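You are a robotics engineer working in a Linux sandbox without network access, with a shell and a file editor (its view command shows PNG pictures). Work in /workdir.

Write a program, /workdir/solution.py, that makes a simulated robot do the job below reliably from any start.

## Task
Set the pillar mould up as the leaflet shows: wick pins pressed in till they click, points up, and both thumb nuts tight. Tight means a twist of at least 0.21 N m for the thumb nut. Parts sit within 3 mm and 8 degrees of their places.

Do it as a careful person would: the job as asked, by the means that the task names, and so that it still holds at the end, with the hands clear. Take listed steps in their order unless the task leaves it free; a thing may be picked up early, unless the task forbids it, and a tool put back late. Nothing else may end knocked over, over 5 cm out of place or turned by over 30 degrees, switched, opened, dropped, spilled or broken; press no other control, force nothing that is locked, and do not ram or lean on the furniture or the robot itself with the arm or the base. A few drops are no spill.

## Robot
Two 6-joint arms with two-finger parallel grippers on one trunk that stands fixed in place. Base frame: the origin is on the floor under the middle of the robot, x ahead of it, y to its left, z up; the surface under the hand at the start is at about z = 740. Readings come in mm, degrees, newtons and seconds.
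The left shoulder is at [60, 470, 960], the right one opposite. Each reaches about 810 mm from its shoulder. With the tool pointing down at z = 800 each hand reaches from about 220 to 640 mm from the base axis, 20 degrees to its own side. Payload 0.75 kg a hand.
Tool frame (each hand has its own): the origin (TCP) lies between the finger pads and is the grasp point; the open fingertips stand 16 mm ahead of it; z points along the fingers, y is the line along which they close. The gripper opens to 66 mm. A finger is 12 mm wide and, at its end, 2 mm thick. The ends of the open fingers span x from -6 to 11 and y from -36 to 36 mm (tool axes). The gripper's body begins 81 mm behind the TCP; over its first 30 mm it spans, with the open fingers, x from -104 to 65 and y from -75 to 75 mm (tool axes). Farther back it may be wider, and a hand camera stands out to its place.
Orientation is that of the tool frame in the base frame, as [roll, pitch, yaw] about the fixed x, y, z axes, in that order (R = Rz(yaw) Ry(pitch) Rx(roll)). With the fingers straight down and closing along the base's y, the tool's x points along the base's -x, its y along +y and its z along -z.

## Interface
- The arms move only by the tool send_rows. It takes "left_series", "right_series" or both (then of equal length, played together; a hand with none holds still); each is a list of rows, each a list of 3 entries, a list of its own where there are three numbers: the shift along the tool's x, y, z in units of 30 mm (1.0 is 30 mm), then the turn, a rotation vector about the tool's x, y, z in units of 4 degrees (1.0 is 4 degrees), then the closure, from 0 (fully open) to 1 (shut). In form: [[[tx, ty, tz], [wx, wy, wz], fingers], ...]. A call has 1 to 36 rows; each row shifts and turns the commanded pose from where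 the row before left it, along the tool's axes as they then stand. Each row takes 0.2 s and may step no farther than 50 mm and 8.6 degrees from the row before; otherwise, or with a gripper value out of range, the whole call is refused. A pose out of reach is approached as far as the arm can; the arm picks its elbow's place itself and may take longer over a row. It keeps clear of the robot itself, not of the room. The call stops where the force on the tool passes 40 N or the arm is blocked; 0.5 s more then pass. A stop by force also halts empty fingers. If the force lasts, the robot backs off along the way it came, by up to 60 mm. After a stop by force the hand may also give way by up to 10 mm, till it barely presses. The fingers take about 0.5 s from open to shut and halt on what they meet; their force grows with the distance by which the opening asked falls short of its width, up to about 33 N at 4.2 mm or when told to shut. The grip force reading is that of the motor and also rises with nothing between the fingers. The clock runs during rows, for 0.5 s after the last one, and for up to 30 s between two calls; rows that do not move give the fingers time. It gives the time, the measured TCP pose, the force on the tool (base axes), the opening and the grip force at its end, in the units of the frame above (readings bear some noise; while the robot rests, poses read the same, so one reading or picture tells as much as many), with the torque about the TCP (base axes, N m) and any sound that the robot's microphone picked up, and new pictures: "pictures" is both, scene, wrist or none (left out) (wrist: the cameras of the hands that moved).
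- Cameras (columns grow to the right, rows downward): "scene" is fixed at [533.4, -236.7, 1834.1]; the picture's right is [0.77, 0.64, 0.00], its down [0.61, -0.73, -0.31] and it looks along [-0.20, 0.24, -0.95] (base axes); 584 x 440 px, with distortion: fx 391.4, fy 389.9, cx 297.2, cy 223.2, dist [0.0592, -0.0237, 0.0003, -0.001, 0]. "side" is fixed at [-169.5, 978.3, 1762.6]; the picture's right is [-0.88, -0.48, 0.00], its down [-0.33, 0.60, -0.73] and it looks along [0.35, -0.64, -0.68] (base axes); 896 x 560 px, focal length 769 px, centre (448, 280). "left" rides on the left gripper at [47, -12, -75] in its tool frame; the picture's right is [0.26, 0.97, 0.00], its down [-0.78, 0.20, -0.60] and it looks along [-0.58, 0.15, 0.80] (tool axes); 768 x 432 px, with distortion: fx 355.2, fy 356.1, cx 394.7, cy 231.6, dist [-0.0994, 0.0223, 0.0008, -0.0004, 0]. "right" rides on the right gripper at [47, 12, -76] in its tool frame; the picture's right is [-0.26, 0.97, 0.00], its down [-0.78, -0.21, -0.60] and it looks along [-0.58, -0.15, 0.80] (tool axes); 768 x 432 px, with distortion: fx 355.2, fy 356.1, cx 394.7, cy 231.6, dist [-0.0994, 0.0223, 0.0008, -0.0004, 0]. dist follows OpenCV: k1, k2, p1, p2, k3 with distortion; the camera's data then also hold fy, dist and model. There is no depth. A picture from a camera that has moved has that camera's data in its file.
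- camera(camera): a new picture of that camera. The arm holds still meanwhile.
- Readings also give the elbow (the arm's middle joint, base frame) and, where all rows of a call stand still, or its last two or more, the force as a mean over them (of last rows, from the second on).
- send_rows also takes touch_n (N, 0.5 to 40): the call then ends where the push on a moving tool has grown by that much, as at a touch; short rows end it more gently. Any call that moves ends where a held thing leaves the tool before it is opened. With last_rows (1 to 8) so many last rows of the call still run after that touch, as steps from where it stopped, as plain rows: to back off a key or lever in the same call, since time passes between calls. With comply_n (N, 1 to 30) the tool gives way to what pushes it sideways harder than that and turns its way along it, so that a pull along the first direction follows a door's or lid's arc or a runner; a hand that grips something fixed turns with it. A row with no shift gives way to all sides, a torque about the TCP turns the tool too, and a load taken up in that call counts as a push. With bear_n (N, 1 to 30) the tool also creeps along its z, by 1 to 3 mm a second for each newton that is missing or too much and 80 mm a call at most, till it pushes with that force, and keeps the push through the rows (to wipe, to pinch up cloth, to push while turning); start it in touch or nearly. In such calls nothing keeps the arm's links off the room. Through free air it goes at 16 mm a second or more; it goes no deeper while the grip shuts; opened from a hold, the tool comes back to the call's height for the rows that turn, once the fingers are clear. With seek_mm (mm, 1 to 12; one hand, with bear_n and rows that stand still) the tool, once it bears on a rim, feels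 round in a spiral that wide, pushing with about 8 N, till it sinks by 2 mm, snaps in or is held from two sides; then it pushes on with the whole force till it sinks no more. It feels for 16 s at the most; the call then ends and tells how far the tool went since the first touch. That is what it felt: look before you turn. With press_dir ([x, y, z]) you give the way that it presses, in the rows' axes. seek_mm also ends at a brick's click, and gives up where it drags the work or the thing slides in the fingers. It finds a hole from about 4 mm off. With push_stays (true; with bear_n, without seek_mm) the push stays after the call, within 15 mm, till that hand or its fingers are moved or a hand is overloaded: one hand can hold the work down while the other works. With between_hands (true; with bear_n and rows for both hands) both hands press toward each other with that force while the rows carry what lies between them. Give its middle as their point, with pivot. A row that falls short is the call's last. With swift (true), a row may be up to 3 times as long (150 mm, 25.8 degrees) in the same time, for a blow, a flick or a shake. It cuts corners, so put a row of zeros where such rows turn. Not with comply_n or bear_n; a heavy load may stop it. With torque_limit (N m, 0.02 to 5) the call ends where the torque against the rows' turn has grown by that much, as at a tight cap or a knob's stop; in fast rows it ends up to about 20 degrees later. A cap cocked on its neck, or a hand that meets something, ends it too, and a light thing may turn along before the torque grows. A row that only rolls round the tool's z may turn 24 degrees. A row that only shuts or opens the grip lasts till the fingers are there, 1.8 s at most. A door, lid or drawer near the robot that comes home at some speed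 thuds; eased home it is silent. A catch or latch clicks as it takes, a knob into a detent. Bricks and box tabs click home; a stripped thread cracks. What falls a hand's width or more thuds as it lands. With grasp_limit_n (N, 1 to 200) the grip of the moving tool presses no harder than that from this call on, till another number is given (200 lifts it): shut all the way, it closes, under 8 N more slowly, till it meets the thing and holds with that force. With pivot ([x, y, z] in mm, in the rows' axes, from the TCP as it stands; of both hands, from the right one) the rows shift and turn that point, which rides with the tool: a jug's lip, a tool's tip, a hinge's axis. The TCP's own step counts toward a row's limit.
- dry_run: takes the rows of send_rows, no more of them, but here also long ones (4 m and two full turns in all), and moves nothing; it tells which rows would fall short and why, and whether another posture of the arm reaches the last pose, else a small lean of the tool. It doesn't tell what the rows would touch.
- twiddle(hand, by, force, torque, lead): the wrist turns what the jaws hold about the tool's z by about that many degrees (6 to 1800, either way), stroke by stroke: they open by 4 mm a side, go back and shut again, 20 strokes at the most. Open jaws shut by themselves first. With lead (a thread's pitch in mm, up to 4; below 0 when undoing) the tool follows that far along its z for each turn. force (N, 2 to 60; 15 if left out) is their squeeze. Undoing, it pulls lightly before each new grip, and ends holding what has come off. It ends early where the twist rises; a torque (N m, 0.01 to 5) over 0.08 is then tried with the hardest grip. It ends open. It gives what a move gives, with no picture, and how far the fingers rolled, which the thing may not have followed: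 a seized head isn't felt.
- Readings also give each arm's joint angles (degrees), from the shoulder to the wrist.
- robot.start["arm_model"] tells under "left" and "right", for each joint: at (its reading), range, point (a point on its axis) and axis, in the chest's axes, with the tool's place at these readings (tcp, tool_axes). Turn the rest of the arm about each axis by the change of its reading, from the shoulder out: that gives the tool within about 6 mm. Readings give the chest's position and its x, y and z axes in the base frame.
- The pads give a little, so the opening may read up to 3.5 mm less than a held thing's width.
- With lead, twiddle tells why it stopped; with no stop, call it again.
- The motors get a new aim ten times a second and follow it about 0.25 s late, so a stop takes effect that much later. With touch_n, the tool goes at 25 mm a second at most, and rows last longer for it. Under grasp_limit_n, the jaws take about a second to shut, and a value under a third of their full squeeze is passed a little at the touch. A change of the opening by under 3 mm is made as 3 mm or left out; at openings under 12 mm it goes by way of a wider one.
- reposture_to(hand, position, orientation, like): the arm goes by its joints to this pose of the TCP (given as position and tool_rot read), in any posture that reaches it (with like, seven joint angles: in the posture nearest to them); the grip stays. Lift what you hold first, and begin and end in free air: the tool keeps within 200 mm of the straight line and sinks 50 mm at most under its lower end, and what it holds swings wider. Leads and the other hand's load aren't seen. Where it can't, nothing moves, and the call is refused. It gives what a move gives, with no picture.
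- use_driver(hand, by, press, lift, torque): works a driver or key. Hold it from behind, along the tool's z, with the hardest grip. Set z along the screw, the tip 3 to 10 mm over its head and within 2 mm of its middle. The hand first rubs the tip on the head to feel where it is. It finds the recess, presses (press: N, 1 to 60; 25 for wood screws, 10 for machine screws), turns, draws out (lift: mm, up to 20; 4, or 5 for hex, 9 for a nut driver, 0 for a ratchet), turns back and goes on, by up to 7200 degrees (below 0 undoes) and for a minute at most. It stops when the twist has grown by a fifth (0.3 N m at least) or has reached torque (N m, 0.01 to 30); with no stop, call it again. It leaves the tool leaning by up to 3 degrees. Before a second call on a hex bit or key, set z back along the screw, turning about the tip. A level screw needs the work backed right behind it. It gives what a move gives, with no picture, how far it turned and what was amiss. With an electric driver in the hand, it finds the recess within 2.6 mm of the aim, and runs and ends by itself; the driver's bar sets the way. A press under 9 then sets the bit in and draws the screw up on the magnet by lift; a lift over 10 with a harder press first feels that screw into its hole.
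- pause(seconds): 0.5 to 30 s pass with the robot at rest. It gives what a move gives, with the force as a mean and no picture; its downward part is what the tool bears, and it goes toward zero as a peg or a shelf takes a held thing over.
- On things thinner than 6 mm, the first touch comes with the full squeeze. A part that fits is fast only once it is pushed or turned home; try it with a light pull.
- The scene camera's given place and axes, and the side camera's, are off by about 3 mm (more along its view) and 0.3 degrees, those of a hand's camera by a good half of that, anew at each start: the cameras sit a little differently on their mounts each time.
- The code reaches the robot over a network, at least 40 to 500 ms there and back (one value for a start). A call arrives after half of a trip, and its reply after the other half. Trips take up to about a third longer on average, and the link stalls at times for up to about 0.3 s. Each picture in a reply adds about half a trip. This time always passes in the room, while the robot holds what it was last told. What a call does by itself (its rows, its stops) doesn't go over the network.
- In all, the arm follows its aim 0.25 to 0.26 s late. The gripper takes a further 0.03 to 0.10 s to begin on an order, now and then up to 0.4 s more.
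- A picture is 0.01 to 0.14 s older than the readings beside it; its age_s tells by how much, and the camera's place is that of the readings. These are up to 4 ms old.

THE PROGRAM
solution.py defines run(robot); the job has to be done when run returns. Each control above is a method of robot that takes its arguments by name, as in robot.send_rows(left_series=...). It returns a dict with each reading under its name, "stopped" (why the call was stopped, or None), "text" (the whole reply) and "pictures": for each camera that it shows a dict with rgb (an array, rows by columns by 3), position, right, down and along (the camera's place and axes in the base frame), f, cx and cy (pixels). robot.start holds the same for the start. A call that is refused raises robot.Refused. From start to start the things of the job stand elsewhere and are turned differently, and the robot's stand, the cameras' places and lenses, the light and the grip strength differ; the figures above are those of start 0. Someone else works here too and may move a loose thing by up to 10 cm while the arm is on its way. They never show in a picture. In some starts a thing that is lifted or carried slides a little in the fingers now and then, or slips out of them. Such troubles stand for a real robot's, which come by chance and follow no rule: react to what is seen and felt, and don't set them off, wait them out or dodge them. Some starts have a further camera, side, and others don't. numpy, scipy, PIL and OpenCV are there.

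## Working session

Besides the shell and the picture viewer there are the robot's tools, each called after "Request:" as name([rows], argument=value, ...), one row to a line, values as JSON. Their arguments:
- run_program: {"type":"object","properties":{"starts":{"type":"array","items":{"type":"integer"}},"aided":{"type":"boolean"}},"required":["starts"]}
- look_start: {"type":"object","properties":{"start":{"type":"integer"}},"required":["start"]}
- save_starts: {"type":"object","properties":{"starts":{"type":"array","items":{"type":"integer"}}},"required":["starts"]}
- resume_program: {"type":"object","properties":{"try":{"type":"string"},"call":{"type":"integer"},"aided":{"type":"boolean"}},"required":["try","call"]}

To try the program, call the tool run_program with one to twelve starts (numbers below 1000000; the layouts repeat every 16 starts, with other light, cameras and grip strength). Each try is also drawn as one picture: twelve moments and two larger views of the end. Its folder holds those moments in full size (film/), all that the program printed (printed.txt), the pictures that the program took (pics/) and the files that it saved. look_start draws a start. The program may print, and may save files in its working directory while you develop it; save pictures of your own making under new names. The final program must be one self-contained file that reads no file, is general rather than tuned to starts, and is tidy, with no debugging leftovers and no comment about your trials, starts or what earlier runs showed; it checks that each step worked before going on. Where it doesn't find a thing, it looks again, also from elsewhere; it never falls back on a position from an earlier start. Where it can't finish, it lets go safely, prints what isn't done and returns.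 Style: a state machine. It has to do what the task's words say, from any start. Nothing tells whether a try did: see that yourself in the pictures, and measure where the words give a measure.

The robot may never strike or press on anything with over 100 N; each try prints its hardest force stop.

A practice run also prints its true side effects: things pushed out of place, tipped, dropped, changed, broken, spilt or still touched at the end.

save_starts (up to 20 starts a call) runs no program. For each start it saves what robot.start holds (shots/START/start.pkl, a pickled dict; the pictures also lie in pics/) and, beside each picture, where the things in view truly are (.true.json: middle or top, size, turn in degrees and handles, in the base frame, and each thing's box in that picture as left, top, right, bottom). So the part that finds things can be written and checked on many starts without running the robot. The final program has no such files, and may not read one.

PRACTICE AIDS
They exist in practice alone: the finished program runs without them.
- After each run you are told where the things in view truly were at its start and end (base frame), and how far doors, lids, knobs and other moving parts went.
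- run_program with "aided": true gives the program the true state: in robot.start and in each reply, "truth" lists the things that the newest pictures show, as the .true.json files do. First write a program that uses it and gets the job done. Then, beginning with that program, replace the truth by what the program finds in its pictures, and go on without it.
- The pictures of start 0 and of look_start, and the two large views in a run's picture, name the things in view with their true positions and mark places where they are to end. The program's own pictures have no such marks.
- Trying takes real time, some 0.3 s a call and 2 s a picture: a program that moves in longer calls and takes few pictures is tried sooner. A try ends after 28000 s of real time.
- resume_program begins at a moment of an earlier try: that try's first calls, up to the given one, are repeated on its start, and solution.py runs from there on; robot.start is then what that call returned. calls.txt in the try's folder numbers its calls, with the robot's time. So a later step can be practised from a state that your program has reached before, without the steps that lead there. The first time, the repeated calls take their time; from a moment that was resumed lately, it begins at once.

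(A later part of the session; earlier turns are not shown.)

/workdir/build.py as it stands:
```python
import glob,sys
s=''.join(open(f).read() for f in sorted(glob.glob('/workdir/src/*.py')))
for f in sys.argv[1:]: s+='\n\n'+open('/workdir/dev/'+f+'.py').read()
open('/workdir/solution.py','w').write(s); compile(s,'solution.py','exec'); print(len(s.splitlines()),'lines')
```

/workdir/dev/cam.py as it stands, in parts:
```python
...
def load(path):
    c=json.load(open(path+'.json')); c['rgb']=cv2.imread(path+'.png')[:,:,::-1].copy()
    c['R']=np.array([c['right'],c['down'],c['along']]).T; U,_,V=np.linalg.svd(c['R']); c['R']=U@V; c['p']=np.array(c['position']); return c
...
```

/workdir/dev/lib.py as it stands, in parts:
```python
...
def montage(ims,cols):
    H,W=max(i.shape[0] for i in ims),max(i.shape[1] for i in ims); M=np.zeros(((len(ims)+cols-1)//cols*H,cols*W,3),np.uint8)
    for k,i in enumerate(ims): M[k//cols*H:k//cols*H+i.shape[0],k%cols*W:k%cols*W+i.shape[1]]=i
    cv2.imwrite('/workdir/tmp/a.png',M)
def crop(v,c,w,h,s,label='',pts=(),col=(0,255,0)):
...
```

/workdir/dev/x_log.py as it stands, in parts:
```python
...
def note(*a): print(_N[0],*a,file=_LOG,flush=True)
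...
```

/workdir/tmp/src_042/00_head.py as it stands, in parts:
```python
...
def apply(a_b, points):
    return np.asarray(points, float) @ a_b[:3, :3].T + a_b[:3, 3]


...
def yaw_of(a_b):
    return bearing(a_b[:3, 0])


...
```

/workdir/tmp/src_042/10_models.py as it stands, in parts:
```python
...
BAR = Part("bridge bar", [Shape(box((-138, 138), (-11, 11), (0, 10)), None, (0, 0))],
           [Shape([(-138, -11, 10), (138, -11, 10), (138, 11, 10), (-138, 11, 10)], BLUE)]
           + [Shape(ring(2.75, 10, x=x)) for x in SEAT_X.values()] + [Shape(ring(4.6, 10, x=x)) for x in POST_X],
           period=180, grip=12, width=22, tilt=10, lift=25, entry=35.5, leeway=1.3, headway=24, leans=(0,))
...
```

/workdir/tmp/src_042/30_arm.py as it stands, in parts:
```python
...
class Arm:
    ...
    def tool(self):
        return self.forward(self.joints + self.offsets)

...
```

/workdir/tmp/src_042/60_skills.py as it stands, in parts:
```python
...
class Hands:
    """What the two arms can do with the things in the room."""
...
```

Request:
run_program(starts=[192,193,194,195,196,197,198,199,200,204,205,206])

```text
start 192: the program ran to its end; ended at 2014 s after 1104 calls; force stops 0; side effects: none; picture: runs/042_start192/film.png
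truly, at the start (base frame, mm): mould base middle [379.0, 114.0, 809.0], turned 172.0 degrees; square mould tube middle [425.0, 449.0, 782.0], turned -119.0 degrees; round mould tube middle [298.0, 496.0, 782.0], turned -5.0 degrees; hexagonal mould tube middle [295.0, 298.0, 782.0], turned -42.0 degrees; bridge bar middle [421.0, -274.0, 771.0], turned -112.0 degrees; washer middle [372.0, -168.0, 764.0], turned -112.0 degrees; washer middle [352.0, -218.0, 764.0], turned -112.0 degrees; wick pin middle [509.0, 378.0, 803.0], turned -93.0 degrees; wick pin middle [507.0, 328.0, 803.0], turned -93.0 degrees; wick pin middle [504.0, 278.0, 803.0], turned -93.0 degrees; thumb nut middle [332.0, -268.0, 770.0], turned -112.0 degrees; thumb nut middle [312.0, -318.0, 770.0], turned -112.0 degrees; pin block middle [508.0, 329.0, 757.0], turned -93.0 degrees; parts board middle [379.0, -258.0, 753.0], turned -112.0 degrees; leaflet middle [657.0, 67.0, 873.0], turned -91.0 degrees
truly, at the end (base frame, mm): mould base middle [357.0, 18.0, 809.0], turned -138.0 degrees; square mould tube middle [410.0, 67.0, 800.0], turned -48.0 degrees; round mould tube middle [357.0, 18.0, 800.0], turned -6.0 degrees; hexagonal mould tube middle [303.0, -30.0, 800.0], turned -18.0 degrees; bridge bar middle [357.0, 18.0, 848.0], turned -138.0 degrees; washer middle [266.0, -64.0, 855.0], turned -78.0 degrees; washer middle [447.0, 100.0, 855.0], turned -170.0 degrees; wick pin middle [303.0, -30.0, 814.0], turned -47.0 degrees; wick pin middle [357.0, 18.0, 814.0], turned -8.0 degrees; wick pin middle [410.0, 67.0, 814.0], turned 1.0 degrees; thumb nut middle [266.0, -63.0, 865.0], turned -115.0 degrees; thumb nut middle [447.0, 100.0, 865.0], turned 171.0 degrees; parts board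 middle [380.0, -257.0, 753.0], turned -112.0 degrees; pin block middle [506.0, 328.0, 757.0], turned -94.0 degrees
pick: the round tube is not where it was
fit: there is no room for the bridge bar
fit: there is no room for the bridge bar
The mould is set up.

start 193: the program ran to its end; ended at 1239 s after 751 calls; force stops 0; side effects: none; picture: runs/042_start193/film.png
truly, at the start (base frame, mm): mould base middle [536.0, 4.0, 809.0], turned 60.0 degrees; square mould tube middle [433.0, 254.0, 782.0], turned -42.0 degrees; round mould tube middle [527.0, 290.0, 782.0], turned 134.0 degrees; hexagonal mould tube middle [370.0, -103.0, 782.0], turned 150.0 degrees; bridge bar middle [579.0, -401.0, 771.0], turned -115.0 degrees; washer middle [536.0, -292.0, 764.0], turned -115.0 degrees; washer middle [514.0, -341.0, 764.0], turned -115.0 degrees; wick pin middle [640.0, 343.0, 803.0], turned -100.0 degrees; wick pin middle [631.0, 294.0, 803.0], turned -100.0 degrees; wick pin middle [622.0, 245.0, 803.0], turned -100.0 degrees; thumb nut middle [491.0, -390.0, 770.0], turned -115.0 degrees; thumb nut middle [468.0, -439.0, 770.0], turned -115.0 degrees; parts board middle [539.0, -382.0, 753.0], turned -115.0 degrees; pin block middle [633.0, 295.0, 757.0], turned -100.0 degrees
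truly, at the end (base frame, mm): mould base middle [413.0, -201.0, 809.0], turned 84.0 degrees; square mould tube middle [406.0, -273.0, 800.0], turned -96.0 degrees; round mould tube middle [413.0, -201.0, 800.0], turned 82.0 degrees; hexagonal mould tube middle [420.0, -129.0, 800.0], turned 144.0 degrees; bridge bar middle [413.0, -201.0, 848.0], turned -96.0 degrees; washer middle [400.0, -323.0, 855.0], turned -111.0 degrees; washer middle [425.0, -80.0, 855.0], turned -126.0 degrees; wick pin middle [406.0, -273.0, 813.0], turned 158.0 degrees; wick pin middle [420.0, -130.0, 813.0], turned -20.0 degrees; wick pin middle [413.0, -201.0, 813.0], turned 173.0 degrees; thumb nut middle [401.0, -323.0, 865.0], turned -164.0 degrees; thumb nut middle [425.0, -80.0, 865.0], turned -103.0 degrees; parts board middle [539.0, -382.0, 753.0], turned -115.0 degrees
The mould is set up.

start 194: the program ran to its end; ended at 1331 s after 680 calls; force stops 0; side effects: none; picture: runs/042_start194/film.png
truly, at the start (base frame, mm): mould base middle [396.0, 19.0, 809.0], turned -79.0 degrees; square mould tube middle [350.0, 318.0, 782.0], turned 143.0 degrees; round mould tube middle [474.0, 443.0, 782.0], turned 93.0 degrees; hexagonal mould tube middle [514.0, 101.0, 782.0], turned 15.0 degrees; bridge bar middle [493.0, -321.0, 771.0], turned -96.0 degrees; washer middle [417.0, -231.0, 764.0], turned -96.0 degrees; washer middle [411.0, -285.0, 764.0], turned -96.0 degrees; wick pin middle [490.0, 342.0, 803.0], turned -77.0 degrees; wick pin middle [502.0, 294.0, 803.0], turned -77.0 degrees; wick pin middle [513.0, 245.0, 803.0], turned -77.0 degrees; thumb nut middle [405.0, -339.0, 770.0], turned -96.0 degrees; thumb nut middle [399.0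, -392.0, 770.0], turned -96.0 degrees; parts board middle [448.0, -316.0, 753.0], turned -96.0 degrees; pin block middle [503.0, 295.0, 757.0], turned -77.0 degrees
truly, at the end (base frame, mm): mould base middle [353.0, -36.0, 809.0], turned -93.0 degrees; square mould tube middle [358.0, 36.0, 800.0], turned 87.0 degrees; round mould tube middle [353.0, -36.0, 800.0], turned 38.0 degrees; hexagonal mould tube middle [349.0, -108.0, 800.0], turned -33.0 degrees; bridge bar middle [353.0, -37.0, 848.0], turned -94.0 degrees; washer middle [346.0, -158.0, 855.0], turned -94.0 degrees; washer middle [361.0, 85.0, 855.0], turned -63.0 degrees; wick pin middle [349.0, -108.0, 813.0], turned -148.0 degrees; wick pin middle [353.0, -36.0, 813.0], turned -94.0 degrees; wick pin middle [357.0, 36.0, 813.0], turned 68.0 degrees; thumb nut middle [346.0, -158.0, 865.0], turned -131.0 degrees; thumb nut middle [360.0, 86.0, 865.0], turned -85.0 degrees; parts board middle [448.0, -316.0, 753.0], turned -96.0 degrees; pin block middle [502.0, 293.0, 757.0], turned -77.0 degrees
pick: the hexagonal tube is not where it was
The mould is set up.

start 195: the program ran to its end; ended at 1135 s after 661 calls; force stops 0; side effects: none; picture: runs/042_start195/film.png
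truly, at the start (base frame, mm): mould base middle [503.0, 67.0, 809.0], turned 24.0 degrees; square mould tube middle [401.0, 316.0, 782.0], turned -86.0 degrees; round mould tube middle [394.0, 245.0, 782.0], turned 160.0 degrees; hexagonal mould tube middle [621.0, 403.0, 782.0], turned 159.0 degrees; bridge bar middle [469.0, -293.0, 771.0], turned -109.0 degrees; washer middle [414.0, -189.0, 764.0], turned -109.0 degrees; washer middle [397.0, -241.0, 764.0], turned -109.0 degrees; wick pin middle [508.0, 403.0, 803.0], turned -78.0 degrees; wick pin middle [519.0, 355.0, 803.0], turned -78.0 degrees; wick pin middle [529.0, 306.0, 803.0], turned -78.0 degrees; thumb nut middle [380.0, -292.0, 770.0], turned -109.0 degrees; thumb nut middle [362.0, -343.0, 770.0], turned -109.0 degrees; pin block middle [520.0, 356.0, 757.0], turned -78.0 degrees; parts board middle [426.0, -279.0, 753.0], turned -109.0 degrees
truly, at the end (base frame, mm): mould base middle [348.0, 21.0, 809.0], turned 89.0 degrees; square mould tube middle [348.0, -51.0, 800.0], turned -91.0 degrees; round mould tube middle [348.0, 21.0, 800.0], turned 140.0 degrees; hexagonal mould tube middle [349.0, 93.0, 800.0], turned 89.0 degrees; bridge bar middle [348.0, 21.0, 848.0], turned -91.0 degrees; washer middle [346.0, -101.0, 855.0], turned -91.0 degrees; washer middle [350.0, 143.0, 855.0], turned -91.0 degrees; wick pin middle [349.0, 93.0, 813.0], turned 19.0 degrees; wick pin middle [348.0, 21.0, 813.0], turned -84.0 degrees; wick pin middle [347.0, -51.0, 813.0], turned -120.0 degrees; thumb nut middle [347.0, -101.0, 865.0], turned -112.0 degrees; thumb nut middle [349.0, 143.0, 865.0], turned -165.0 degrees; parts board middle [426.0, -279.0, 753.0], turned -109.0 degrees; pin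 block middle [518.0, 355.0, 757.0], turned -77.0 degrees
The mould is set up.

start 196: the program ran to its end; ended at 2163 s after 1075 calls; force stops 0; side effects: none; picture: runs/042_start196/film.png
truly, at the start (base frame, mm): mould base middle [534.0, 126.0, 809.0], turned 141.0 degrees; square mould tube middle [798.0, 329.0, 782.0], turned 111.0 degrees; round mould tube middle [465.0, 388.0, 782.0], turned -55.0 degrees; hexagonal mould tube middle [567.0, 301.0, 782.0], turned -104.0 degrees; bridge bar middle [544.0, -231.0, 771.0], turned -110.0 degrees; washer middle [493.0, -126.0, 764.0], turned -110.0 degrees; washer middle [474.0, -177.0, 764.0], turned -110.0 degrees; wick pin middle [615.0, 511.0, 803.0], turned -99.0 degrees; wick pin middle [606.0, 461.0, 803.0], turned -99.0 degrees; wick pin middle [598.0, 412.0, 803.0], turned -99.0 degrees; thumb nut middle [455.0, -227.0, 770.0], turned -110.0 degrees; thumb nut middle [436.0, -278.0, 770.0], turned -110.0 degrees; parts board middle [502.0, -216.0, 753.0], turned -110.0 degrees; pin block middle [608.0, 462.0, 757.0], turned -99.0 degrees
truly, at the end (base frame, mm): mould base middle [390.0, 8.0, 809.0], turned 90.0 degrees; square mould tube middle [389.0, -64.0, 800.0], turned -90.0 degrees; round mould tube middle [389.0, 8.0, 800.0], turned -108.0 degrees; hexagonal mould tube middle [389.0, 80.0, 800.0], turned -150.0 degrees; bridge bar middle [389.0, 8.0, 848.0], turned -90.0 degrees; washer middle [390.0, -114.0, 855.0], turned -150.0 degrees; washer middle [389.0, 130.0, 855.0], turned -90.0 degrees; wick pin middle [390.0, 80.0, 814.0], turned -12.0 degrees; wick pin middle [390.0, 8.0, 813.0], turned 162.0 degrees; wick pin middle [390.0, -64.0,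 813.0], turned -113.0 degrees; thumb nut middle [390.0, -114.0, 865.0], turned -128.0 degrees; thumb nut middle [390.0, 130.0, 865.0], turned 176.0 degrees
The mould is set up.

start 197: the program ran to its end; ended at 1451 s after 836 calls; force stops 0; side effects: none; picture: runs/042_start197/film.png
truly, at the start (base frame, mm): mould base middle [504.0, -36.0, 809.0], turned -178.0 degrees; square mould tube middle [687.0, 214.0, 782.0], turned 17.0 degrees; round mould tube middle [382.0, 150.0, 782.0], turned -36.0 degrees; hexagonal mould tube middle [457.0, 430.0, 782.0], turned 111.0 degrees; bridge bar middle [528.0, -245.0, 771.0], turned -71.0 degrees; washer middle [421.0, -197.0, 764.0], turned -71.0 degrees; washer middle [439.0, -248.0, 764.0], turned -71.0 degrees; wick pin middle [536.0, 317.0, 803.0], turned -85.0 degrees; wick pin middle [540.0, 268.0, 803.0], turned -85.0 degrees; wick pin middle [545.0, 218.0, 803.0], turned -85.0 degrees; thumb nut middle [457.0, -299.0, 770.0], turned -71.0 degrees; thumb nut middle [475.0, -349.0, 770.0], turned -71.0 degrees; parts board middle [486.0, -260.0, 753.0], turned -71.0 degrees; pin block middle [542.0, 269.0, 757.0], turned -85.0 degrees
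truly, at the end (base frame, mm): mould base middle [386.0, 0.0, 809.0], turned 88.0 degrees; square mould tube middle [384.0, -72.0, 800.0], turned -92.0 degrees; round mould tube middle [386.0, 0.0, 800.0], turned -52.0 degrees; hexagonal mould tube middle [389.0, 72.0, 800.0], turned 28.0 degrees; bridge bar middle [386.0, 0.0, 848.0], turned -92.0 degrees; washer middle [392.0, 121.0, 855.0], turned -62.0 degrees; washer middle [382.0, -121.0, 855.0], turned -93.0 degrees; wick pin middle [389.0, 72.0, 813.0], turned 14.0 degrees; wick pin middle [386.0, 0.0, 813.0], turned -83.0 degrees; wick pin middle [383.0, -72.0, 813.0], turned -122.0 degrees; thumb nut middle [381.0, -122.0, 865.0], turned -128.0 degrees; thumb nut middle [391.0, 122.0, 865.0], turned 7.0 degrees
The mould is set up.

start 198: the program ran to its end; ended at 1535 s after 840 calls; force stops 0; side effects: none; picture: runs/042_start198/film.png
truly, at the start (base frame, mm): mould base middle [527.0, -127.0, 809.0], turned -83.0 degrees; square mould tube middle [397.0, 65.0, 782.0], turned -94.0 degrees; round mould tube middle [521.0, 96.0, 782.0], turned -42.0 degrees; hexagonal mould tube middle [392.0, -58.0, 782.0], turned 67.0 degrees; bridge bar middle [587.0, -468.0, 771.0], turned -113.0 degrees; washer middle [540.0, -361.0, 764.0], turned -113.0 degrees; washer middle [519.0, -410.0, 764.0], turned -113.0 degrees; wick pin middle [585.0, 292.0, 803.0], turned -99.0 degrees; wick pin middle [577.0, 243.0, 803.0], turned -99.0 degrees; wick pin middle [569.0, 193.0, 803.0], turned -99.0 degrees; thumb nut middle [498.0, -460.0, 770.0], turned -113.0 degrees; thumb nut middle [477.0, -510.0, 770.0], turned -113.0 degrees; parts board middle [546.0, -451.0, 753.0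], turned -113.0 degrees; pin block middle [579.0, 243.0, 757.0], turned -99.0 degrees
truly, at the end (base frame, mm): mould base middle [432.0, -177.0, 809.0], turned -68.0 degrees; square mould tube middle [405.0, -109.0, 800.0], turned -68.0 degrees; round mould tube middle [432.0, -177.0, 800.0], turned -27.0 degrees; hexagonal mould tube middle [459.0, -244.0, 800.0], turned -8.0 degrees; bridge bar middle [432.0, -176.0, 848.0], turned -69.0 degrees; washer middle [387.0, -63.0, 855.0], turned -99.0 degrees; washer middle [476.0, -290.0, 855.0], turned -114.0 degrees; wick pin middle [458.0, -244.0, 814.0], turned -113.0 degrees; wick pin middle [432.0, -177.0, 813.0], turned -51.0 degrees; wick pin middle [405.0, -110.0, 813.0], turned 92.0 degrees; thumb nut middle [387.0, -63.0, 865.0], turned -119.0 degrees; thumb nut middle [476.0, -290.0, 865.0], turned -105.0 degrees; parts board middle [546.0, -451.0, 753.0], turned -113.0 degrees
pick: the hexagonal tube is not where it was
The mould is set up.

start 199: the program ran to its end; ended at 903 s after 518 calls; force stops 1, the hardest at 40 N; side effects: none; picture: runs/042_start199/film.png
truly, at the start (base frame, mm): mould base middle [363.0, -176.0, 809.0], turned -12.0 degrees; square mould tube middle [275.0, -4.0, 782.0], turned 62.0 degrees; round mould tube middle [248.0, 365.0, 782.0], turned -74.0 degrees; hexagonal mould tube middle [467.0, -5.0, 782.0], turned -89.0 degrees; bridge bar middle [396.0, -424.0, 771.0], turned -75.0 degrees; washer middle [293.0, -367.0, 764.0], turned -75.0 degrees; washer middle [307.0, -420.0, 764.0], turned -75.0 degrees; wick pin middle [392.0, 224.0, 803.0], turned -109.0 degrees; wick pin middle [375.0, 177.0, 803.0], turned -109.0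 degrees; wick pin middle [359.0, 130.0, 803.0], turned -109.0 degrees; thumb nut middle [320.0, -472.0, 770.0], turned -75.0 degrees; thumb nut middle [334.0, -524.0, 770.0], turned -75.0 degrees; pin block middle [377.0, 177.0, 757.0], turned -109.0 degrees; parts board middle [352.0, -436.0, 753.0], turned -75.0 degrees; leaflet middle [702.0, -116.0, 873.0], turned -105.0 degrees
truly, at the end (base frame, mm): mould base middle [442.0, -117.0, 766.0], turned -98.0 degrees; square mould tube middle [461.0, -44.0, 761.0], turned 171.0 degrees; round mould tube middle [437.0, -116.0, 773.0], turned -82.0 degrees; hexagonal mould tube middle [433.0, -189.0, 773.0], turned -98.0 degrees; bridge bar middle [556.0, -110.0, 745.0], turned 89.0 degrees; washer middle [293.0, -367.0, 764.0], turned -75.0 degrees; washer middle [307.0, -420.0, 764.0], turned -75.0 degrees; wick pin middle [435.0, -189.0, 763.0], turned -68.0 degrees; wick pin middle [591.0, -130.0, 742.0], turned 166.0 degrees; wick pin middle [454.0, -46.0, 763.0], turned 89.0 degrees; thumb nut middle [320.0, -472.0, 770.0], turned -75.0 degrees; thumb nut middle [334.0, -524.0, 770.0], turned -75.0 degrees; parts board middle [352.0, -436.0, 753.0], turned -75.0 degrees; pin block middle [375.0, 177.0, 757.0], turned -110.0 degrees
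fit: the right arm was stopped
recover: the bridge bar slipped out
set_down: the bridge bar slipped out
choose: no way to go on was found
search: the base was not found
search: the base was not found
search: the base was not found
search: the base was not found
search: the base was not found
search: the base was not found
Not done: bridge bar, washer, washer, thumb nut, thumb nut, tightening, tightening

start 200: the program ran to its end; ended at 1526 s after 764 calls; force stops 0; side effects: none; picture: runs/042_start200/film.png
truly, at the start (base frame, mm): mould base middle [532.0, 41.0, 809.0], turned -55.0 degrees; square mould tube middle [361.0, 484.0, 782.0], turned 159.0 degrees; round mould tube middle [408.0, 393.0, 782.0], turned -71.0 degrees; hexagonal mould tube middle [417.0, 274.0, 782.0], turned 11.0 degrees; bridge bar middle [504.0, -257.0, 771.0], turned -98.0 degrees; washer middle [431.0, -165.0, 764.0], turned -98.0 degrees; washer middle [423.0, -219.0, 764.0], turned -98.0 degrees; wick pin middle [570.0, 342.0, 803.0], turned -95.0 degrees; wick pin middle [566.0, 292.0, 803.0], turned -95.0 degrees; wick pin middle [561.0, 242.0, 803.0], turned -95.0 degrees; thumb nut middle [416.0, -272.0, 770.0], turned -98.0 degrees; thumb nut middle [409.0, -326.0, 770.0], turned -98.0 degrees; parts board middle [459.0, -251.0, 753.0], turned -98.0 degrees; pin block middle [567.0, 293.0, 757.0], turned -95.0 degrees
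truly, at the end (base frame, mm): mould base middle [338.0, -17.0, 809.0], turned -91.0 degrees; square mould tube middle [340.0, 56.0, 800.0], turned 89.0 degrees; round mould tube middle [338.0, -16.0, 800.0], turned -132.0 degrees; hexagonal mould tube middle [337.0, -89.0, 800.0], turned -31.0 degrees; bridge bar middle [339.0, -17.0, 848.0], turned -91.0 degrees; washer middle [335.0, -139.0, 855.0], turned -122.0 degrees; washer middle [342.0, 106.0, 855.0], turned -62.0 degrees; wick pin middle [336.0, -89.0, 813.0], turned -165.0 degrees; wick pin middle [338.0, -17.0, 813.0], turned -102.0 degrees; wick pin middle [340.0, 55.0, 814.0], turned 71.0 degrees; thumb nut middle [335.0, -139.0, 865.0], turned -128.0 degrees; thumb nut middle [341.0, 105.0, 865.0], turned -115.0 degrees; parts board middle [459.0, -251.0, 753.0], turned -98.0 degrees
pick: the hexagonal tube is not where it was
The mould is set up.

start 204: the program ran to its end; ended at 1590 s after 835 calls; force stops 0; side effects: none; picture: runs/042_start204/film.png
truly, at the start (base frame, mm): mould base middle [538.0, -116.0, 809.0], turned 166.0 degrees; square mould tube middle [582.0, 411.0, 782.0], turned 101.0 degrees; round mould tube middle [428.0, 70.0, 782.0], turned 8.0 degrees; hexagonal mould tube middle [375.0, 229.0, 782.0], turned 5.0 degrees; bridge bar middle [591.0, -403.0, 771.0], turned -82.0 degrees; washer middle [496.0, -334.0, 764.0], turned -82.0 degrees; washer middle [503.0, -387.0, 764.0], turned -82.0 degrees; wick pin middle [479.0, 295.0, 803.0], turned -53.0 degrees; wick pin middle [509.0, 255.0, 803.0], turned -53.0 degrees; wick pin middle [539.0, 215.0, 803.0], turned -53.0 degrees; thumb nut middle [511.0, -441.0, 770.0], turned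 -82.0 degrees; thumb nut middle [518.0, -494.0, 770.0], turned -82.0 degrees; pin block middle [510.0, 257.0, 757.0], turned -53.0 degrees; parts board middle [547.0, -409.0, 753.0], turned -82.0 degrees
truly, at the end (base frame, mm): mould base middle [411.0, -29.0, 809.0], turned 97.0 degrees; square mould tube middle [421.0, -100.0, 800.0], turned 7.0 degrees; round mould tube middle [411.0, -29.0, 800.0], turned -7.0 degrees; hexagonal mould tube middle [402.0, 43.0, 800.0], turned -23.0 degrees; bridge bar middle [412.0, -29.0, 848.0], turned 97.0 degrees; washer middle [427.0, -150.0, 855.0], turned -53.0 degrees; washer middle [396.0, 92.0, 855.0], turned -23.0 degrees; wick pin middle [403.0, 43.0, 813.0], turned 47.0 degrees; wick pin middle [411.0, -29.0, 813.0], turned -83.0 degrees; wick pin middle [420.0, -100.0, 813.0], turned -103.0 degrees; thumb nut middle [426.0, -150.0, 865.0], turned -14.0 degrees; thumb nut middle [397.0, 92.0, 865.0], turned -43.0 degrees
The mould is set up.

start 205: the program ran to its end; ended at 1336 s after 758 calls; force stops 0; side effects: none; picture: runs/042_start205/film.png
truly, at the start (base frame, mm): mould base middle [512.0, 83.0, 809.0], turned 104.0 degrees; square mould tube middle [665.0, 533.0, 782.0], turned -32.0 degrees; round mould tube middle [412.0, 504.0, 782.0], turned 151.0 degrees; hexagonal mould tube middle [371.0, 250.0, 782.0], turned 71.0 degrees; bridge bar middle [563.0, -268.0, 771.0], turned -78.0 degrees; washer middle [463.0, -206.0, 764.0], turned -78.0 degrees; washer middle [474.0, -259.0, 764.0], turned -78.0 degrees; wick pin middle [483.0, 396.0, 803.0], turned -100.0 degrees; wick pin middle [475.0, 346.0, 803.0], turned -100.0 degrees; wick pin middle [466.0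, 297.0, 803.0], turned -100.0 degrees; thumb nut middle [486.0, -312.0, 770.0], turned -78.0 degrees; thumb nut middle [497.0, -365.0, 770.0], turned -78.0 degrees; pin block middle [477.0, 347.0, 757.0], turned -100.0 degrees
truly, at the end (base frame, mm): mould base middle [362.0, -183.0, 809.0], turned 81.0 degrees; square mould tube middle [351.0, -253.0, 800.0], turned -99.0 degrees; round mould tube middle [362.0, -182.0, 800.0], turned 85.0 degrees; hexagonal mould tube middle [373.0, -111.0, 800.0], turned 21.0 degrees; bridge bar middle [362.0, -182.0, 848.0], turned -99.0 degrees; washer middle [343.0, -303.0, 855.0], turned -54.0 degrees; washer middle [381.0, -61.0, 855.0], turned -99.0 degrees; wick pin middle [373.0, -111.0, 813.0], turned -8.0 degrees; wick pin middle [362.0, -183.0, 813.0], turned -87.0 degrees; wick pin middle [351.0, -254.0, 813.0], turned -128.0 degrees; thumb nut middle [343.0, -303.0, 865.0], turned -144.0 degrees; thumb nut middle [381.0, -62.0, 865.0], turned -42.0 degrees; pin block middle [477.0, 346.0, 757.0], turned -100.0 degrees
The mould is set up.

start 206: the program ran to its end; ended at 1315 s after 681 calls; force stops 0; side effects: none; picture: runs/042_start206/film.png
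truly, at the start (base frame, mm): mould base middle [314.0, -169.0, 809.0], turned 97.0 degrees; square mould tube middle [434.0, 11.0, 782.0], turned -178.0 degrees; round mould tube middle [563.0, 76.0, 782.0], turned -54.0 degrees; hexagonal mould tube middle [289.0, 329.0, 782.0], turned -97.0 degrees; bridge bar middle [552.0, -330.0, 771.0], turned -99.0 degrees; washer middle [481.0, -237.0, 764.0], turned -99.0 degrees; washer middle [473.0, -290.0, 764.0], turned -99.0 degrees; wick pin middle [537.0, 304.0, 803.0], turned -86.0 degrees; wick pin middle [540.0, 254.0, 803.0], turned -86.0 degrees; wick pin middle [543.0, 204.0, 803.0], turned -86.0 degrees; thumb nut middle [464.0, -343.0, 770.0], turned -99.0 degrees; thumb nut middle [456.0, -397.0, 770.0], turned -99.0 degrees; pin block middle [542.0, 255.0, 757.0], turned -86.0 degrees; parts board middle [508.0, -323.0, 753.0], turned -99.0 degrees
truly, at the end (base frame, mm): mould base middle [311.0, -139.0, 809.0], turned 90.0 degrees; square mould tube middle [311.0, -211.0, 800.0], turned -180.0 degrees; round mould tube middle [311.0, -139.0, 800.0], turned -93.0 degrees; hexagonal mould tube middle [311.0, -67.0, 800.0], turned -150.0 degrees; bridge bar middle [310.0, -139.0, 848.0], turned -90.0 degrees; washer middle [311.0, -260.0, 855.0], turned -75.0 degrees; washer middle [310.0, -17.0, 855.0], turned -74.0 degrees; wick pin middle [310.0, -67.0, 813.0], turned 41.0 degrees; wick pin middle [311.0, -139.0, 813.0], turned -79.0 degrees; wick pin middle [311.0, -211.0, 813.0], turned -109.0 degrees; thumb nut middle [311.0, -261.0, 865.0], turned -154.0 degrees; thumb nut middle [310.0, -17.0, 865.0], turned -49.0 degrees; parts board middle [508.0, -323.0, 753.0], turned -99.0 degrees
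The mould is set up.
```

View /workdir/runs/042_start199/film.png

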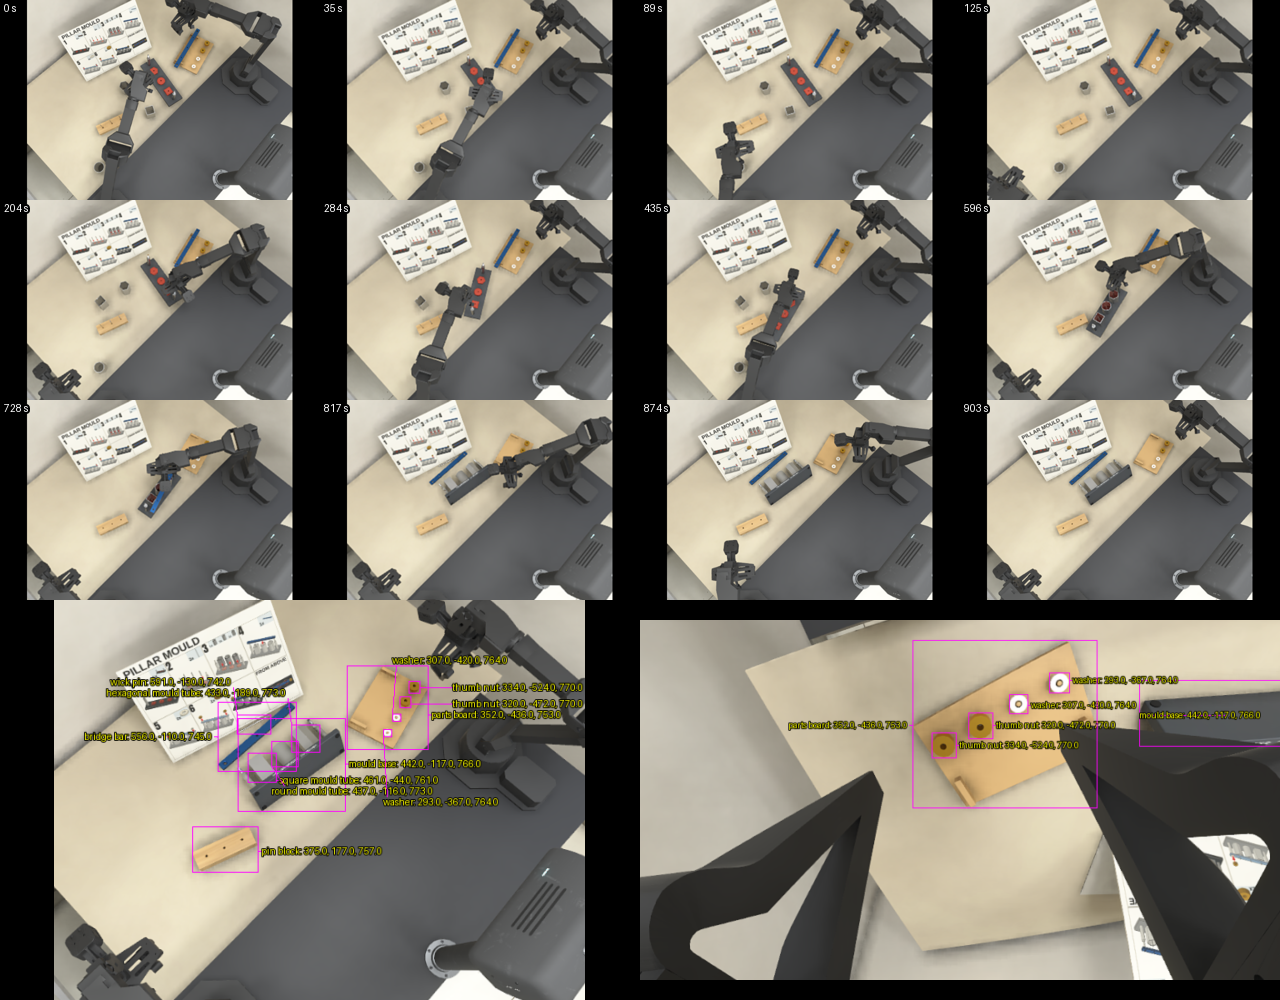

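```bash
cd /workdir/runs/042_start199 && ls; ls pics | grep png | tr '\n' ' ' | cut -c1-2500; echo; grep -n -i "stop" calls.txt | head; sed -n 380,384p calls.txt | cut -c1-300
```

```text
calls.txt
film
film.png
pics
printed.txt
solution.py
000_left.png 000_right.png 000_scene.png 000_side.png 007_scene.png 011_left.png 015_left.png 017_left.png 021_left.png 023_left.png 030_right.png 034_right.png 037_right.png 041_right.png 045_right.png 049_right.png 056_left.png 060_scene.png 062_left.png 069_right.png 075_left.png 082_right.png 090_left.png 092_left.png 103_left.png 116_left.png 123_right.png 145_right.png 150_right.png 172_right.png 179_left.png 199_left.png 204_left.png 207_left.png 215_left.png 217_left.png 235_left.png 239_left.png 246_left.png 248_left.png 265_left.png 269_left.png 283_left.png 286_left.png 302_left.png 305_left.png 312_left.png 314_left.png 320_left.png 328_left.png 330_left.png 341_left.png 343_left.png 349_left.png 356_left.png 358_left.png 375_left.png 377_left.png 385_left.png 394_right.png 414_right.png 418_right.png 422_right.png 432_right.png 450_right.png 462_scene.png 468_right.png 471_right.png 474_right.png 477_right.png 480_right.png 485_right.png 487_right.png 513_scene.png 517_right.png 520_right.png 523_right.png 526_right.png 529_right.png 536_right.png 539_right.png 544_scene.png 549_scene.png 554_scene.png 559_scene.png 564_scene.png 569_scene.png 

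380 629.8 s send_rows
381 632.0 s send_rows
382 640.0 s send_rows
383 640.7 s send_rows
384 642.9 s send_rows
```

```bash
cd /workdir && cat > dev/pp.py <<'EOF'
import sys,cv2,glob,numpy as np
run=sys.argv[1]; cols=int(sys.argv[2]); sc=float(sys.argv[3]); ims=[]
for n in sys.argv[4:]:
    im=cv2.imread(glob.glob('/workdir/runs/%s/pics/%03d_*.png'%(run,int(n)))[0]); im=cv2.resize(im[::-1,::-1] if im.shape[1]==768 else im,(int(768*sc),int(432*sc)),interpolation=cv2.INTER_AREA); cv2.putText(im,n,(3,16),0,0.6,(0,255,255),2); ims.append(im)
H,W=ims[0].shape[:2]; M=np.zeros(((len(ims)+cols-1)//cols*H,cols*W,3),np.uint8)
for k,i in enumerate(ims): M[k//cols*H:k//cols*H+H,k%cols*W:k%cols*W+W]=i
cv2.imwrite('/workdir/tmp/a.png',M)
EOF
python3 dev/pp.py 042_start199 2 0.85 394 414 418 422 432 450; grep -n camera runs/042_start199/calls.txt | sed -n 56,70p; sed -n 385,420p runs/042_start199/calls.txt | tr '\n' ';'
```

```text
349:349 587.0 s camera
368:368 613.4 s camera
372:372 621.0 s camera
376:376 624.6 s camera
385:385 642.9 s camera
402:402 664.4 s camera
414:414 690.4 s camera
420:420 703.4 s camera
423:423 708.9 s camera
426:426 712.9 s camera
429:429 720.5 s camera
432:432 724.6 s camera
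436:436 730.7 s camera
438:438 732.4 s camera
463:463 774.6 s camera
385 642.9 s camera;386 647.2 s send_rows;387 648.1 s send_rows;388 649.1 s send_rows;389 650.1 s send_rows;390 651.0 s send_rows;391 652.1 s send_rows;392 653.1 s send_rows;393 654.0 s send_rows;394 655.0 s send_rows;395 656.0 s send_rows;396 656.9 s send_rows;397 657.9 s send_rows;398 659.1 s send_rows;399 660.2 s send_rows;400 661.2 s send_rows;401 664.3 s send_rows;402 664.4 s camera;403 667.5 s send_rows;404 668.9 s send_rows;405 670.0 s send_rows;406 672.5 s send_rows;407 673.7 s send_rows;408 674.8 s send_rows;409 677.8 s send_rows;410 682.4 s send_rows;411 685.1 s send_rows;412 688.8 s send_rows;413 690.4 s send_rows;414 690.4 s camera;415 692.7 s send_rows;416 698.1 s send_rows;417 700.2 s send_rows;418 701.6 s send_rows;419 703.4 s send_rows;420 703.4 s camera;
```

View /workdir/tmp/a.png

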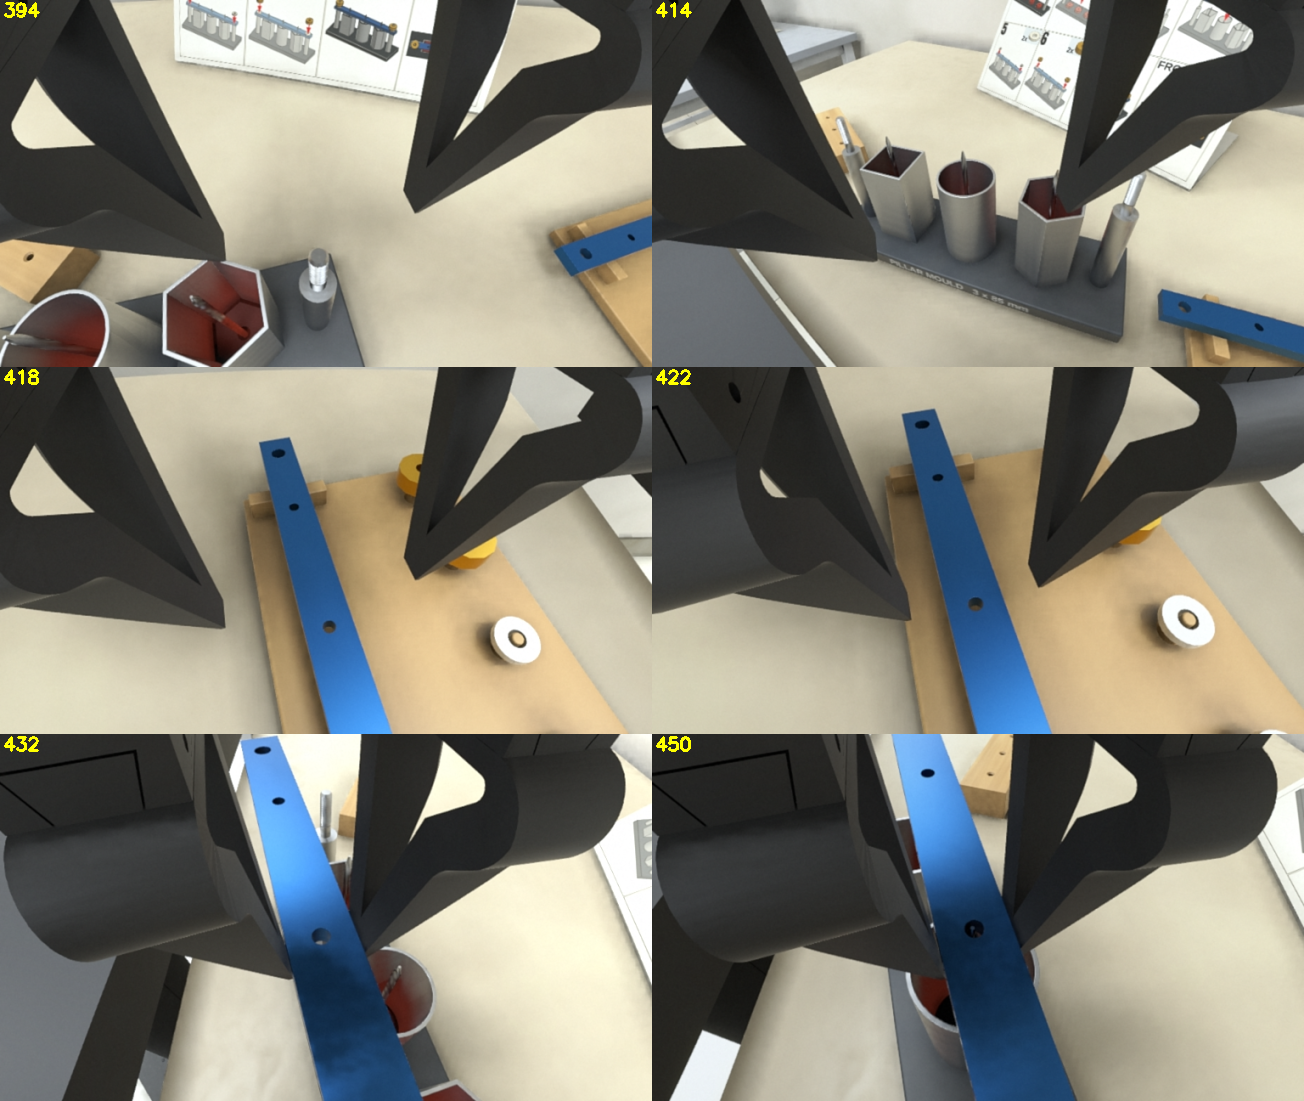

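```bash
cd /workdir && ls runs/042_start192/pics | grep png | tr '\n' ' ' | cut -c800-2600; sed -n 436,475p runs/042_start199/calls.txt | tr '\n' ';'
```

```text
eft.png 349_left.png 371_left.png 377_right.png 379_right.png 390_right.png 405_right.png 416_right.png 431_right.png 444_right.png 466_right.png 485_right.png 501_right.png 519_right.png 536_left.png 541_right.png 545_right.png 557_right.png 570_right.png 583_right.png 605_right.png 618_right.png 637_right.png 654_right.png 666_right.png 699_left.png 705_right.png 709_right.png 733_right.png 745_right.png 752_right.png 754_right.png 768_right.png 779_right.png 787_right.png 791_right.png 800_right.png 803_right.png 814_right.png 836_right.png 856_right.png 865_right.png 872_right.png 875_right.png 885_right.png 887_right.png 899_right.png 906_right.png 910_right.png 921_right.png 937_right.png 951_right.png 972_right.png 987_right.png 996_left.png 
436 730.7 s camera;437 732.3 s send_rows;438 732.4 s camera;439 734.1 s send_rows;440 735.0 s send_rows;441 736.0 s send_rows;442 737.0 s send_rows;443 737.9 s send_rows;444 738.9 s send_rows;445 739.9 s send_rows;446 740.8 s send_rows;447 741.8 s send_rows;448 742.7 s send_rows;449 743.7 s send_rows;450 744.9 s send_rows;451 746.4 s send_rows;452 747.7 s send_rows;453 748.6 s send_rows;454 754.4 s send_rows;455 756.4 s send_rows;456 760.3 s send_rows;457 761.6 s send_rows;458 762.8 s send_rows;459 764.0 s send_rows;460 767.1 s send_rows;461 773.0 s send_rows;462 774.6 s send_rows;463 774.6 s camera;464 776.7 s send_rows;465 780.3 s send_rows;466 781.7 s send_rows;467 781.7 s camera;468 783.6 s send_rows;469 785.5 s send_rows;470 785.6 s camera;471 786.6 s send_rows;472 788.6 s send_rows;473 788.7 s camera;474 793.4 s send_rows;475 795.4 s send_rows;
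```

```bash
cd /workdir && cat > dev/x_tr.py <<'EOF'
_ch2=Hands.check_hold
def _check_hold2(s,arm,view,*a,**k):
    f=_ch2(s,arm,view,*a,**k)
    if arm.load.model is BAR and _STATE['truth']:
        p=arm.tool@arm.hold; b=s.room.base.place
        note('   truth bar',tru('bar'),'est',apply(p,BAR.centre).round(1),'%.1f'%yaw_of(p),p[2,:2].round(3),'base',tru('base'),'est',b[:3,3].round(1),'%.1f'%yaw_of(b),b[2,:2].round(3))
    return f
Hands.check_hold=_check_hold2
EOF
python3 build.py x_log x_tr; python3 dev/pp.py 042_start192 3 0.56 377 379 390 405 416 431 444 466 485 501 519 541
```

```text
2225 lines
```

View /workdir/tmp/a.png

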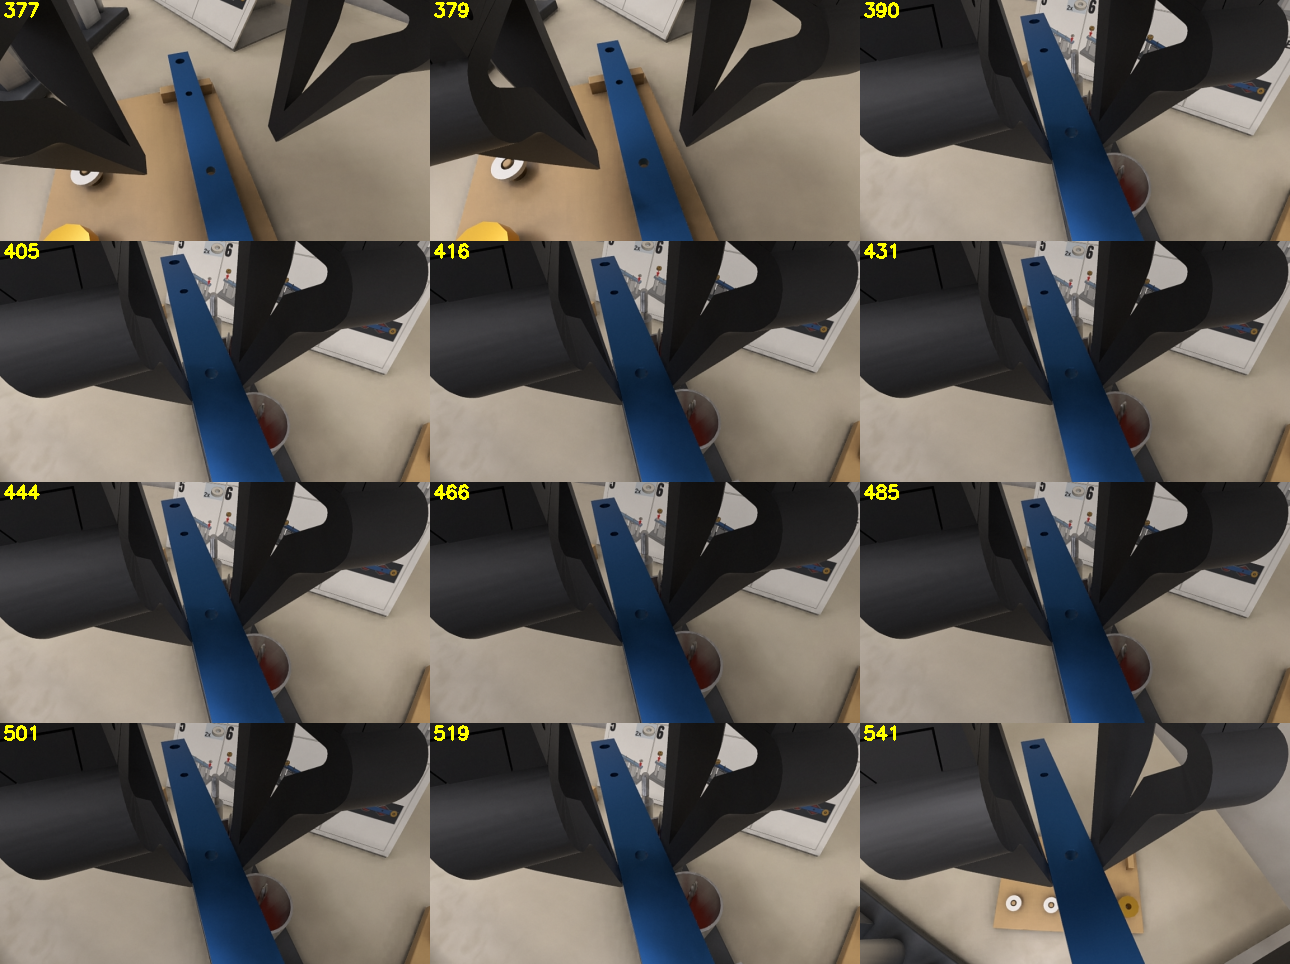

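```bash
cd /workdir && cat dev/pr.py | head -30; for r in 039 041; do for d in runs/${r}_start*; do echo -n "$(basename $d): "; grep -E "## (probe|sink) " $d/log.txt | awk '/probe bridge/{p=1; print; next} /probe/{p=0} p&&/sink/{print}' | sed 's/## probe bridge bar tilt/P/; s/## sink/S/' | tr '\n' ' ' | tr -s ' '| cut -c1-300; echo; done; done
```

```text
import sys,re,glob,collections,numpy as np
rows=[]
for pat in sys.argv[1:]:
  for d in sorted(glob.glob('/workdir/runs/'+pat+'*')):
    try: L=open(d+'/log.txt').read().split('\n')
    except: continue
    o=[]
    for l in L:
        if '## probe' in l:
            v=[float(x) for x in re.findall(r'-?\d+\.?\d*(?:e-?\d+)?',l.split('[')[1])]
            o.append((l.split('probe ')[1].split(' tilt')[0].split()[-1],int(re.search(r'tilt (\d+)',l)[1]),v))
        elif '## fit' in l and o:
            rows.append((d,o,'True' in l)); o=[]
G=collections.defaultdict(list)
for d,o,ok in rows: G[o[0][0],min(o[0][1]//14,2)].append((len(o) if ok else 0,o))
for k in sorted(G):
    n=[a for a,_ in G[k]]; first=np.array([o[0][2] for a,o in G[k] if a==1 and len(o[0][2])==3]).reshape(-1,3)
    print(k,len(n),dict(sorted(collections.Counter(n).items())),'first-hit mean',first.mean(0).round(2),'sd',first.std(0).round(2))
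039_start140: 508 P 1 [-1.12 -0.54 -7.36] 510 S True [ -1.42 -0.5 -35.3 ] 

039_start141: 421 P 1 [ 0.19 -0.44 -7.1 ] 423 S True [ -0.22 -0.23 -33.37] 

039_start142: 353 P 1 [ 0.7 -0.62 -6.81] 355 S True [ -0.3 0.02 -35.67] 

039_start143: 393 P 0 [-0.27 0.89 -2.27] 407 P 1 [-0.01 -0.65 -4.74] 409 S True [ -0.34 0.07 -33.67] 

039_start144: 385 P 0 [-0.17 0.3 -5.19] 387 S True [ 0.19 0.43 -35. ] 

039_start145: 448 P 1 [ 0.58 -0.21 -6.55] 450 S True [ 0.14 0.18 -35.22] 

039_start146: 360 P 0 [ 1.09 -0.02 -5.43] 362 S True [ 1.62 -0.21 -32.39] 

039_start148: 450 P 2 [ 0.37 -0.53 -3.95] 468 P 0 [-0.32 0.22 -4.17] 470 S True [ -0.97 -0.14 -31.58] 

039_start150: 465 P 1 [-0.04 -0.93 -5.1 ] 467 S True [ 0.27 -0.65 -33.05] 

039_start152: 451 P 1 [-1.34 0.39 -2.52] 474 P 2 [ 1.58 -0.95 -2.57] 484 P 3 [ 0.82 0.7 -4.6 ] 486 S True [ 0.57 0.25 -37.06] 

039_start155: 345 P 2 [ 0.58 -1.01 -7.07] 347 S True [ -0.09 0.01 -31.28] 

039_start160: 315 P 1 [-0.04 -0.45 -7.55] 317 S True [ -0.55 0.06 -35.47] 

041_start177: 456 P 2 [-0.5 -0.03 -7.55] 458 S True [ -0.31 0.88 -33.68] 

041_start178: 316 P 2 [ 0.57 -0.4 -6.47] 318 S True [ -0.32 -0.33 -34.05] 

041_start179: 354 P 1 [-0.05 -0.04 -6.27] 356 S True [ 0.26 -0.27 -34.4 ] 

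041_start180: 540 P 1 [-0.28 0.61 -5.35] 542 S True [ -0.36 0.34 -33.5 ] 

041_start181: 454 P 9 [ 0.64 -0.59 -8.25] 456 S True [ 0.35 -0.19 -32.85] 

041_start182: 462 P 1 [ 0.57 -0.53 -8.05] 464 S True [ -0.17 0.61 -34.68] 

041_start183: 385 P 2 [ 0.8 -1.31 -8.12] 387 S True [ 1.02 -0.54 -33.68] 

041_start184: 416 P 1 [ 0.35 -0.91 -5.23] 418 S True [ 0.93 -1.24 -35.03] 

041_start185: 315 P 5 [ 0.04 -0.19 -8.62] 317 S True [ -0.11 0.37 -34.77] 

041_start186: 417 P 1 [ 0.79 -0.89 -5.74] 419 S True [ 0.73 -0.72 -32.65] 

041_start187: 333 P 1 [ 0.05 -0.58 -5.84] 335 S True [ 0.66 -0.41 -34.21] 

041_start191: 389 P 1 [ 1. -0.28 -6.05] 391 S True [ 0.94 -0.01 -34.11] 
```

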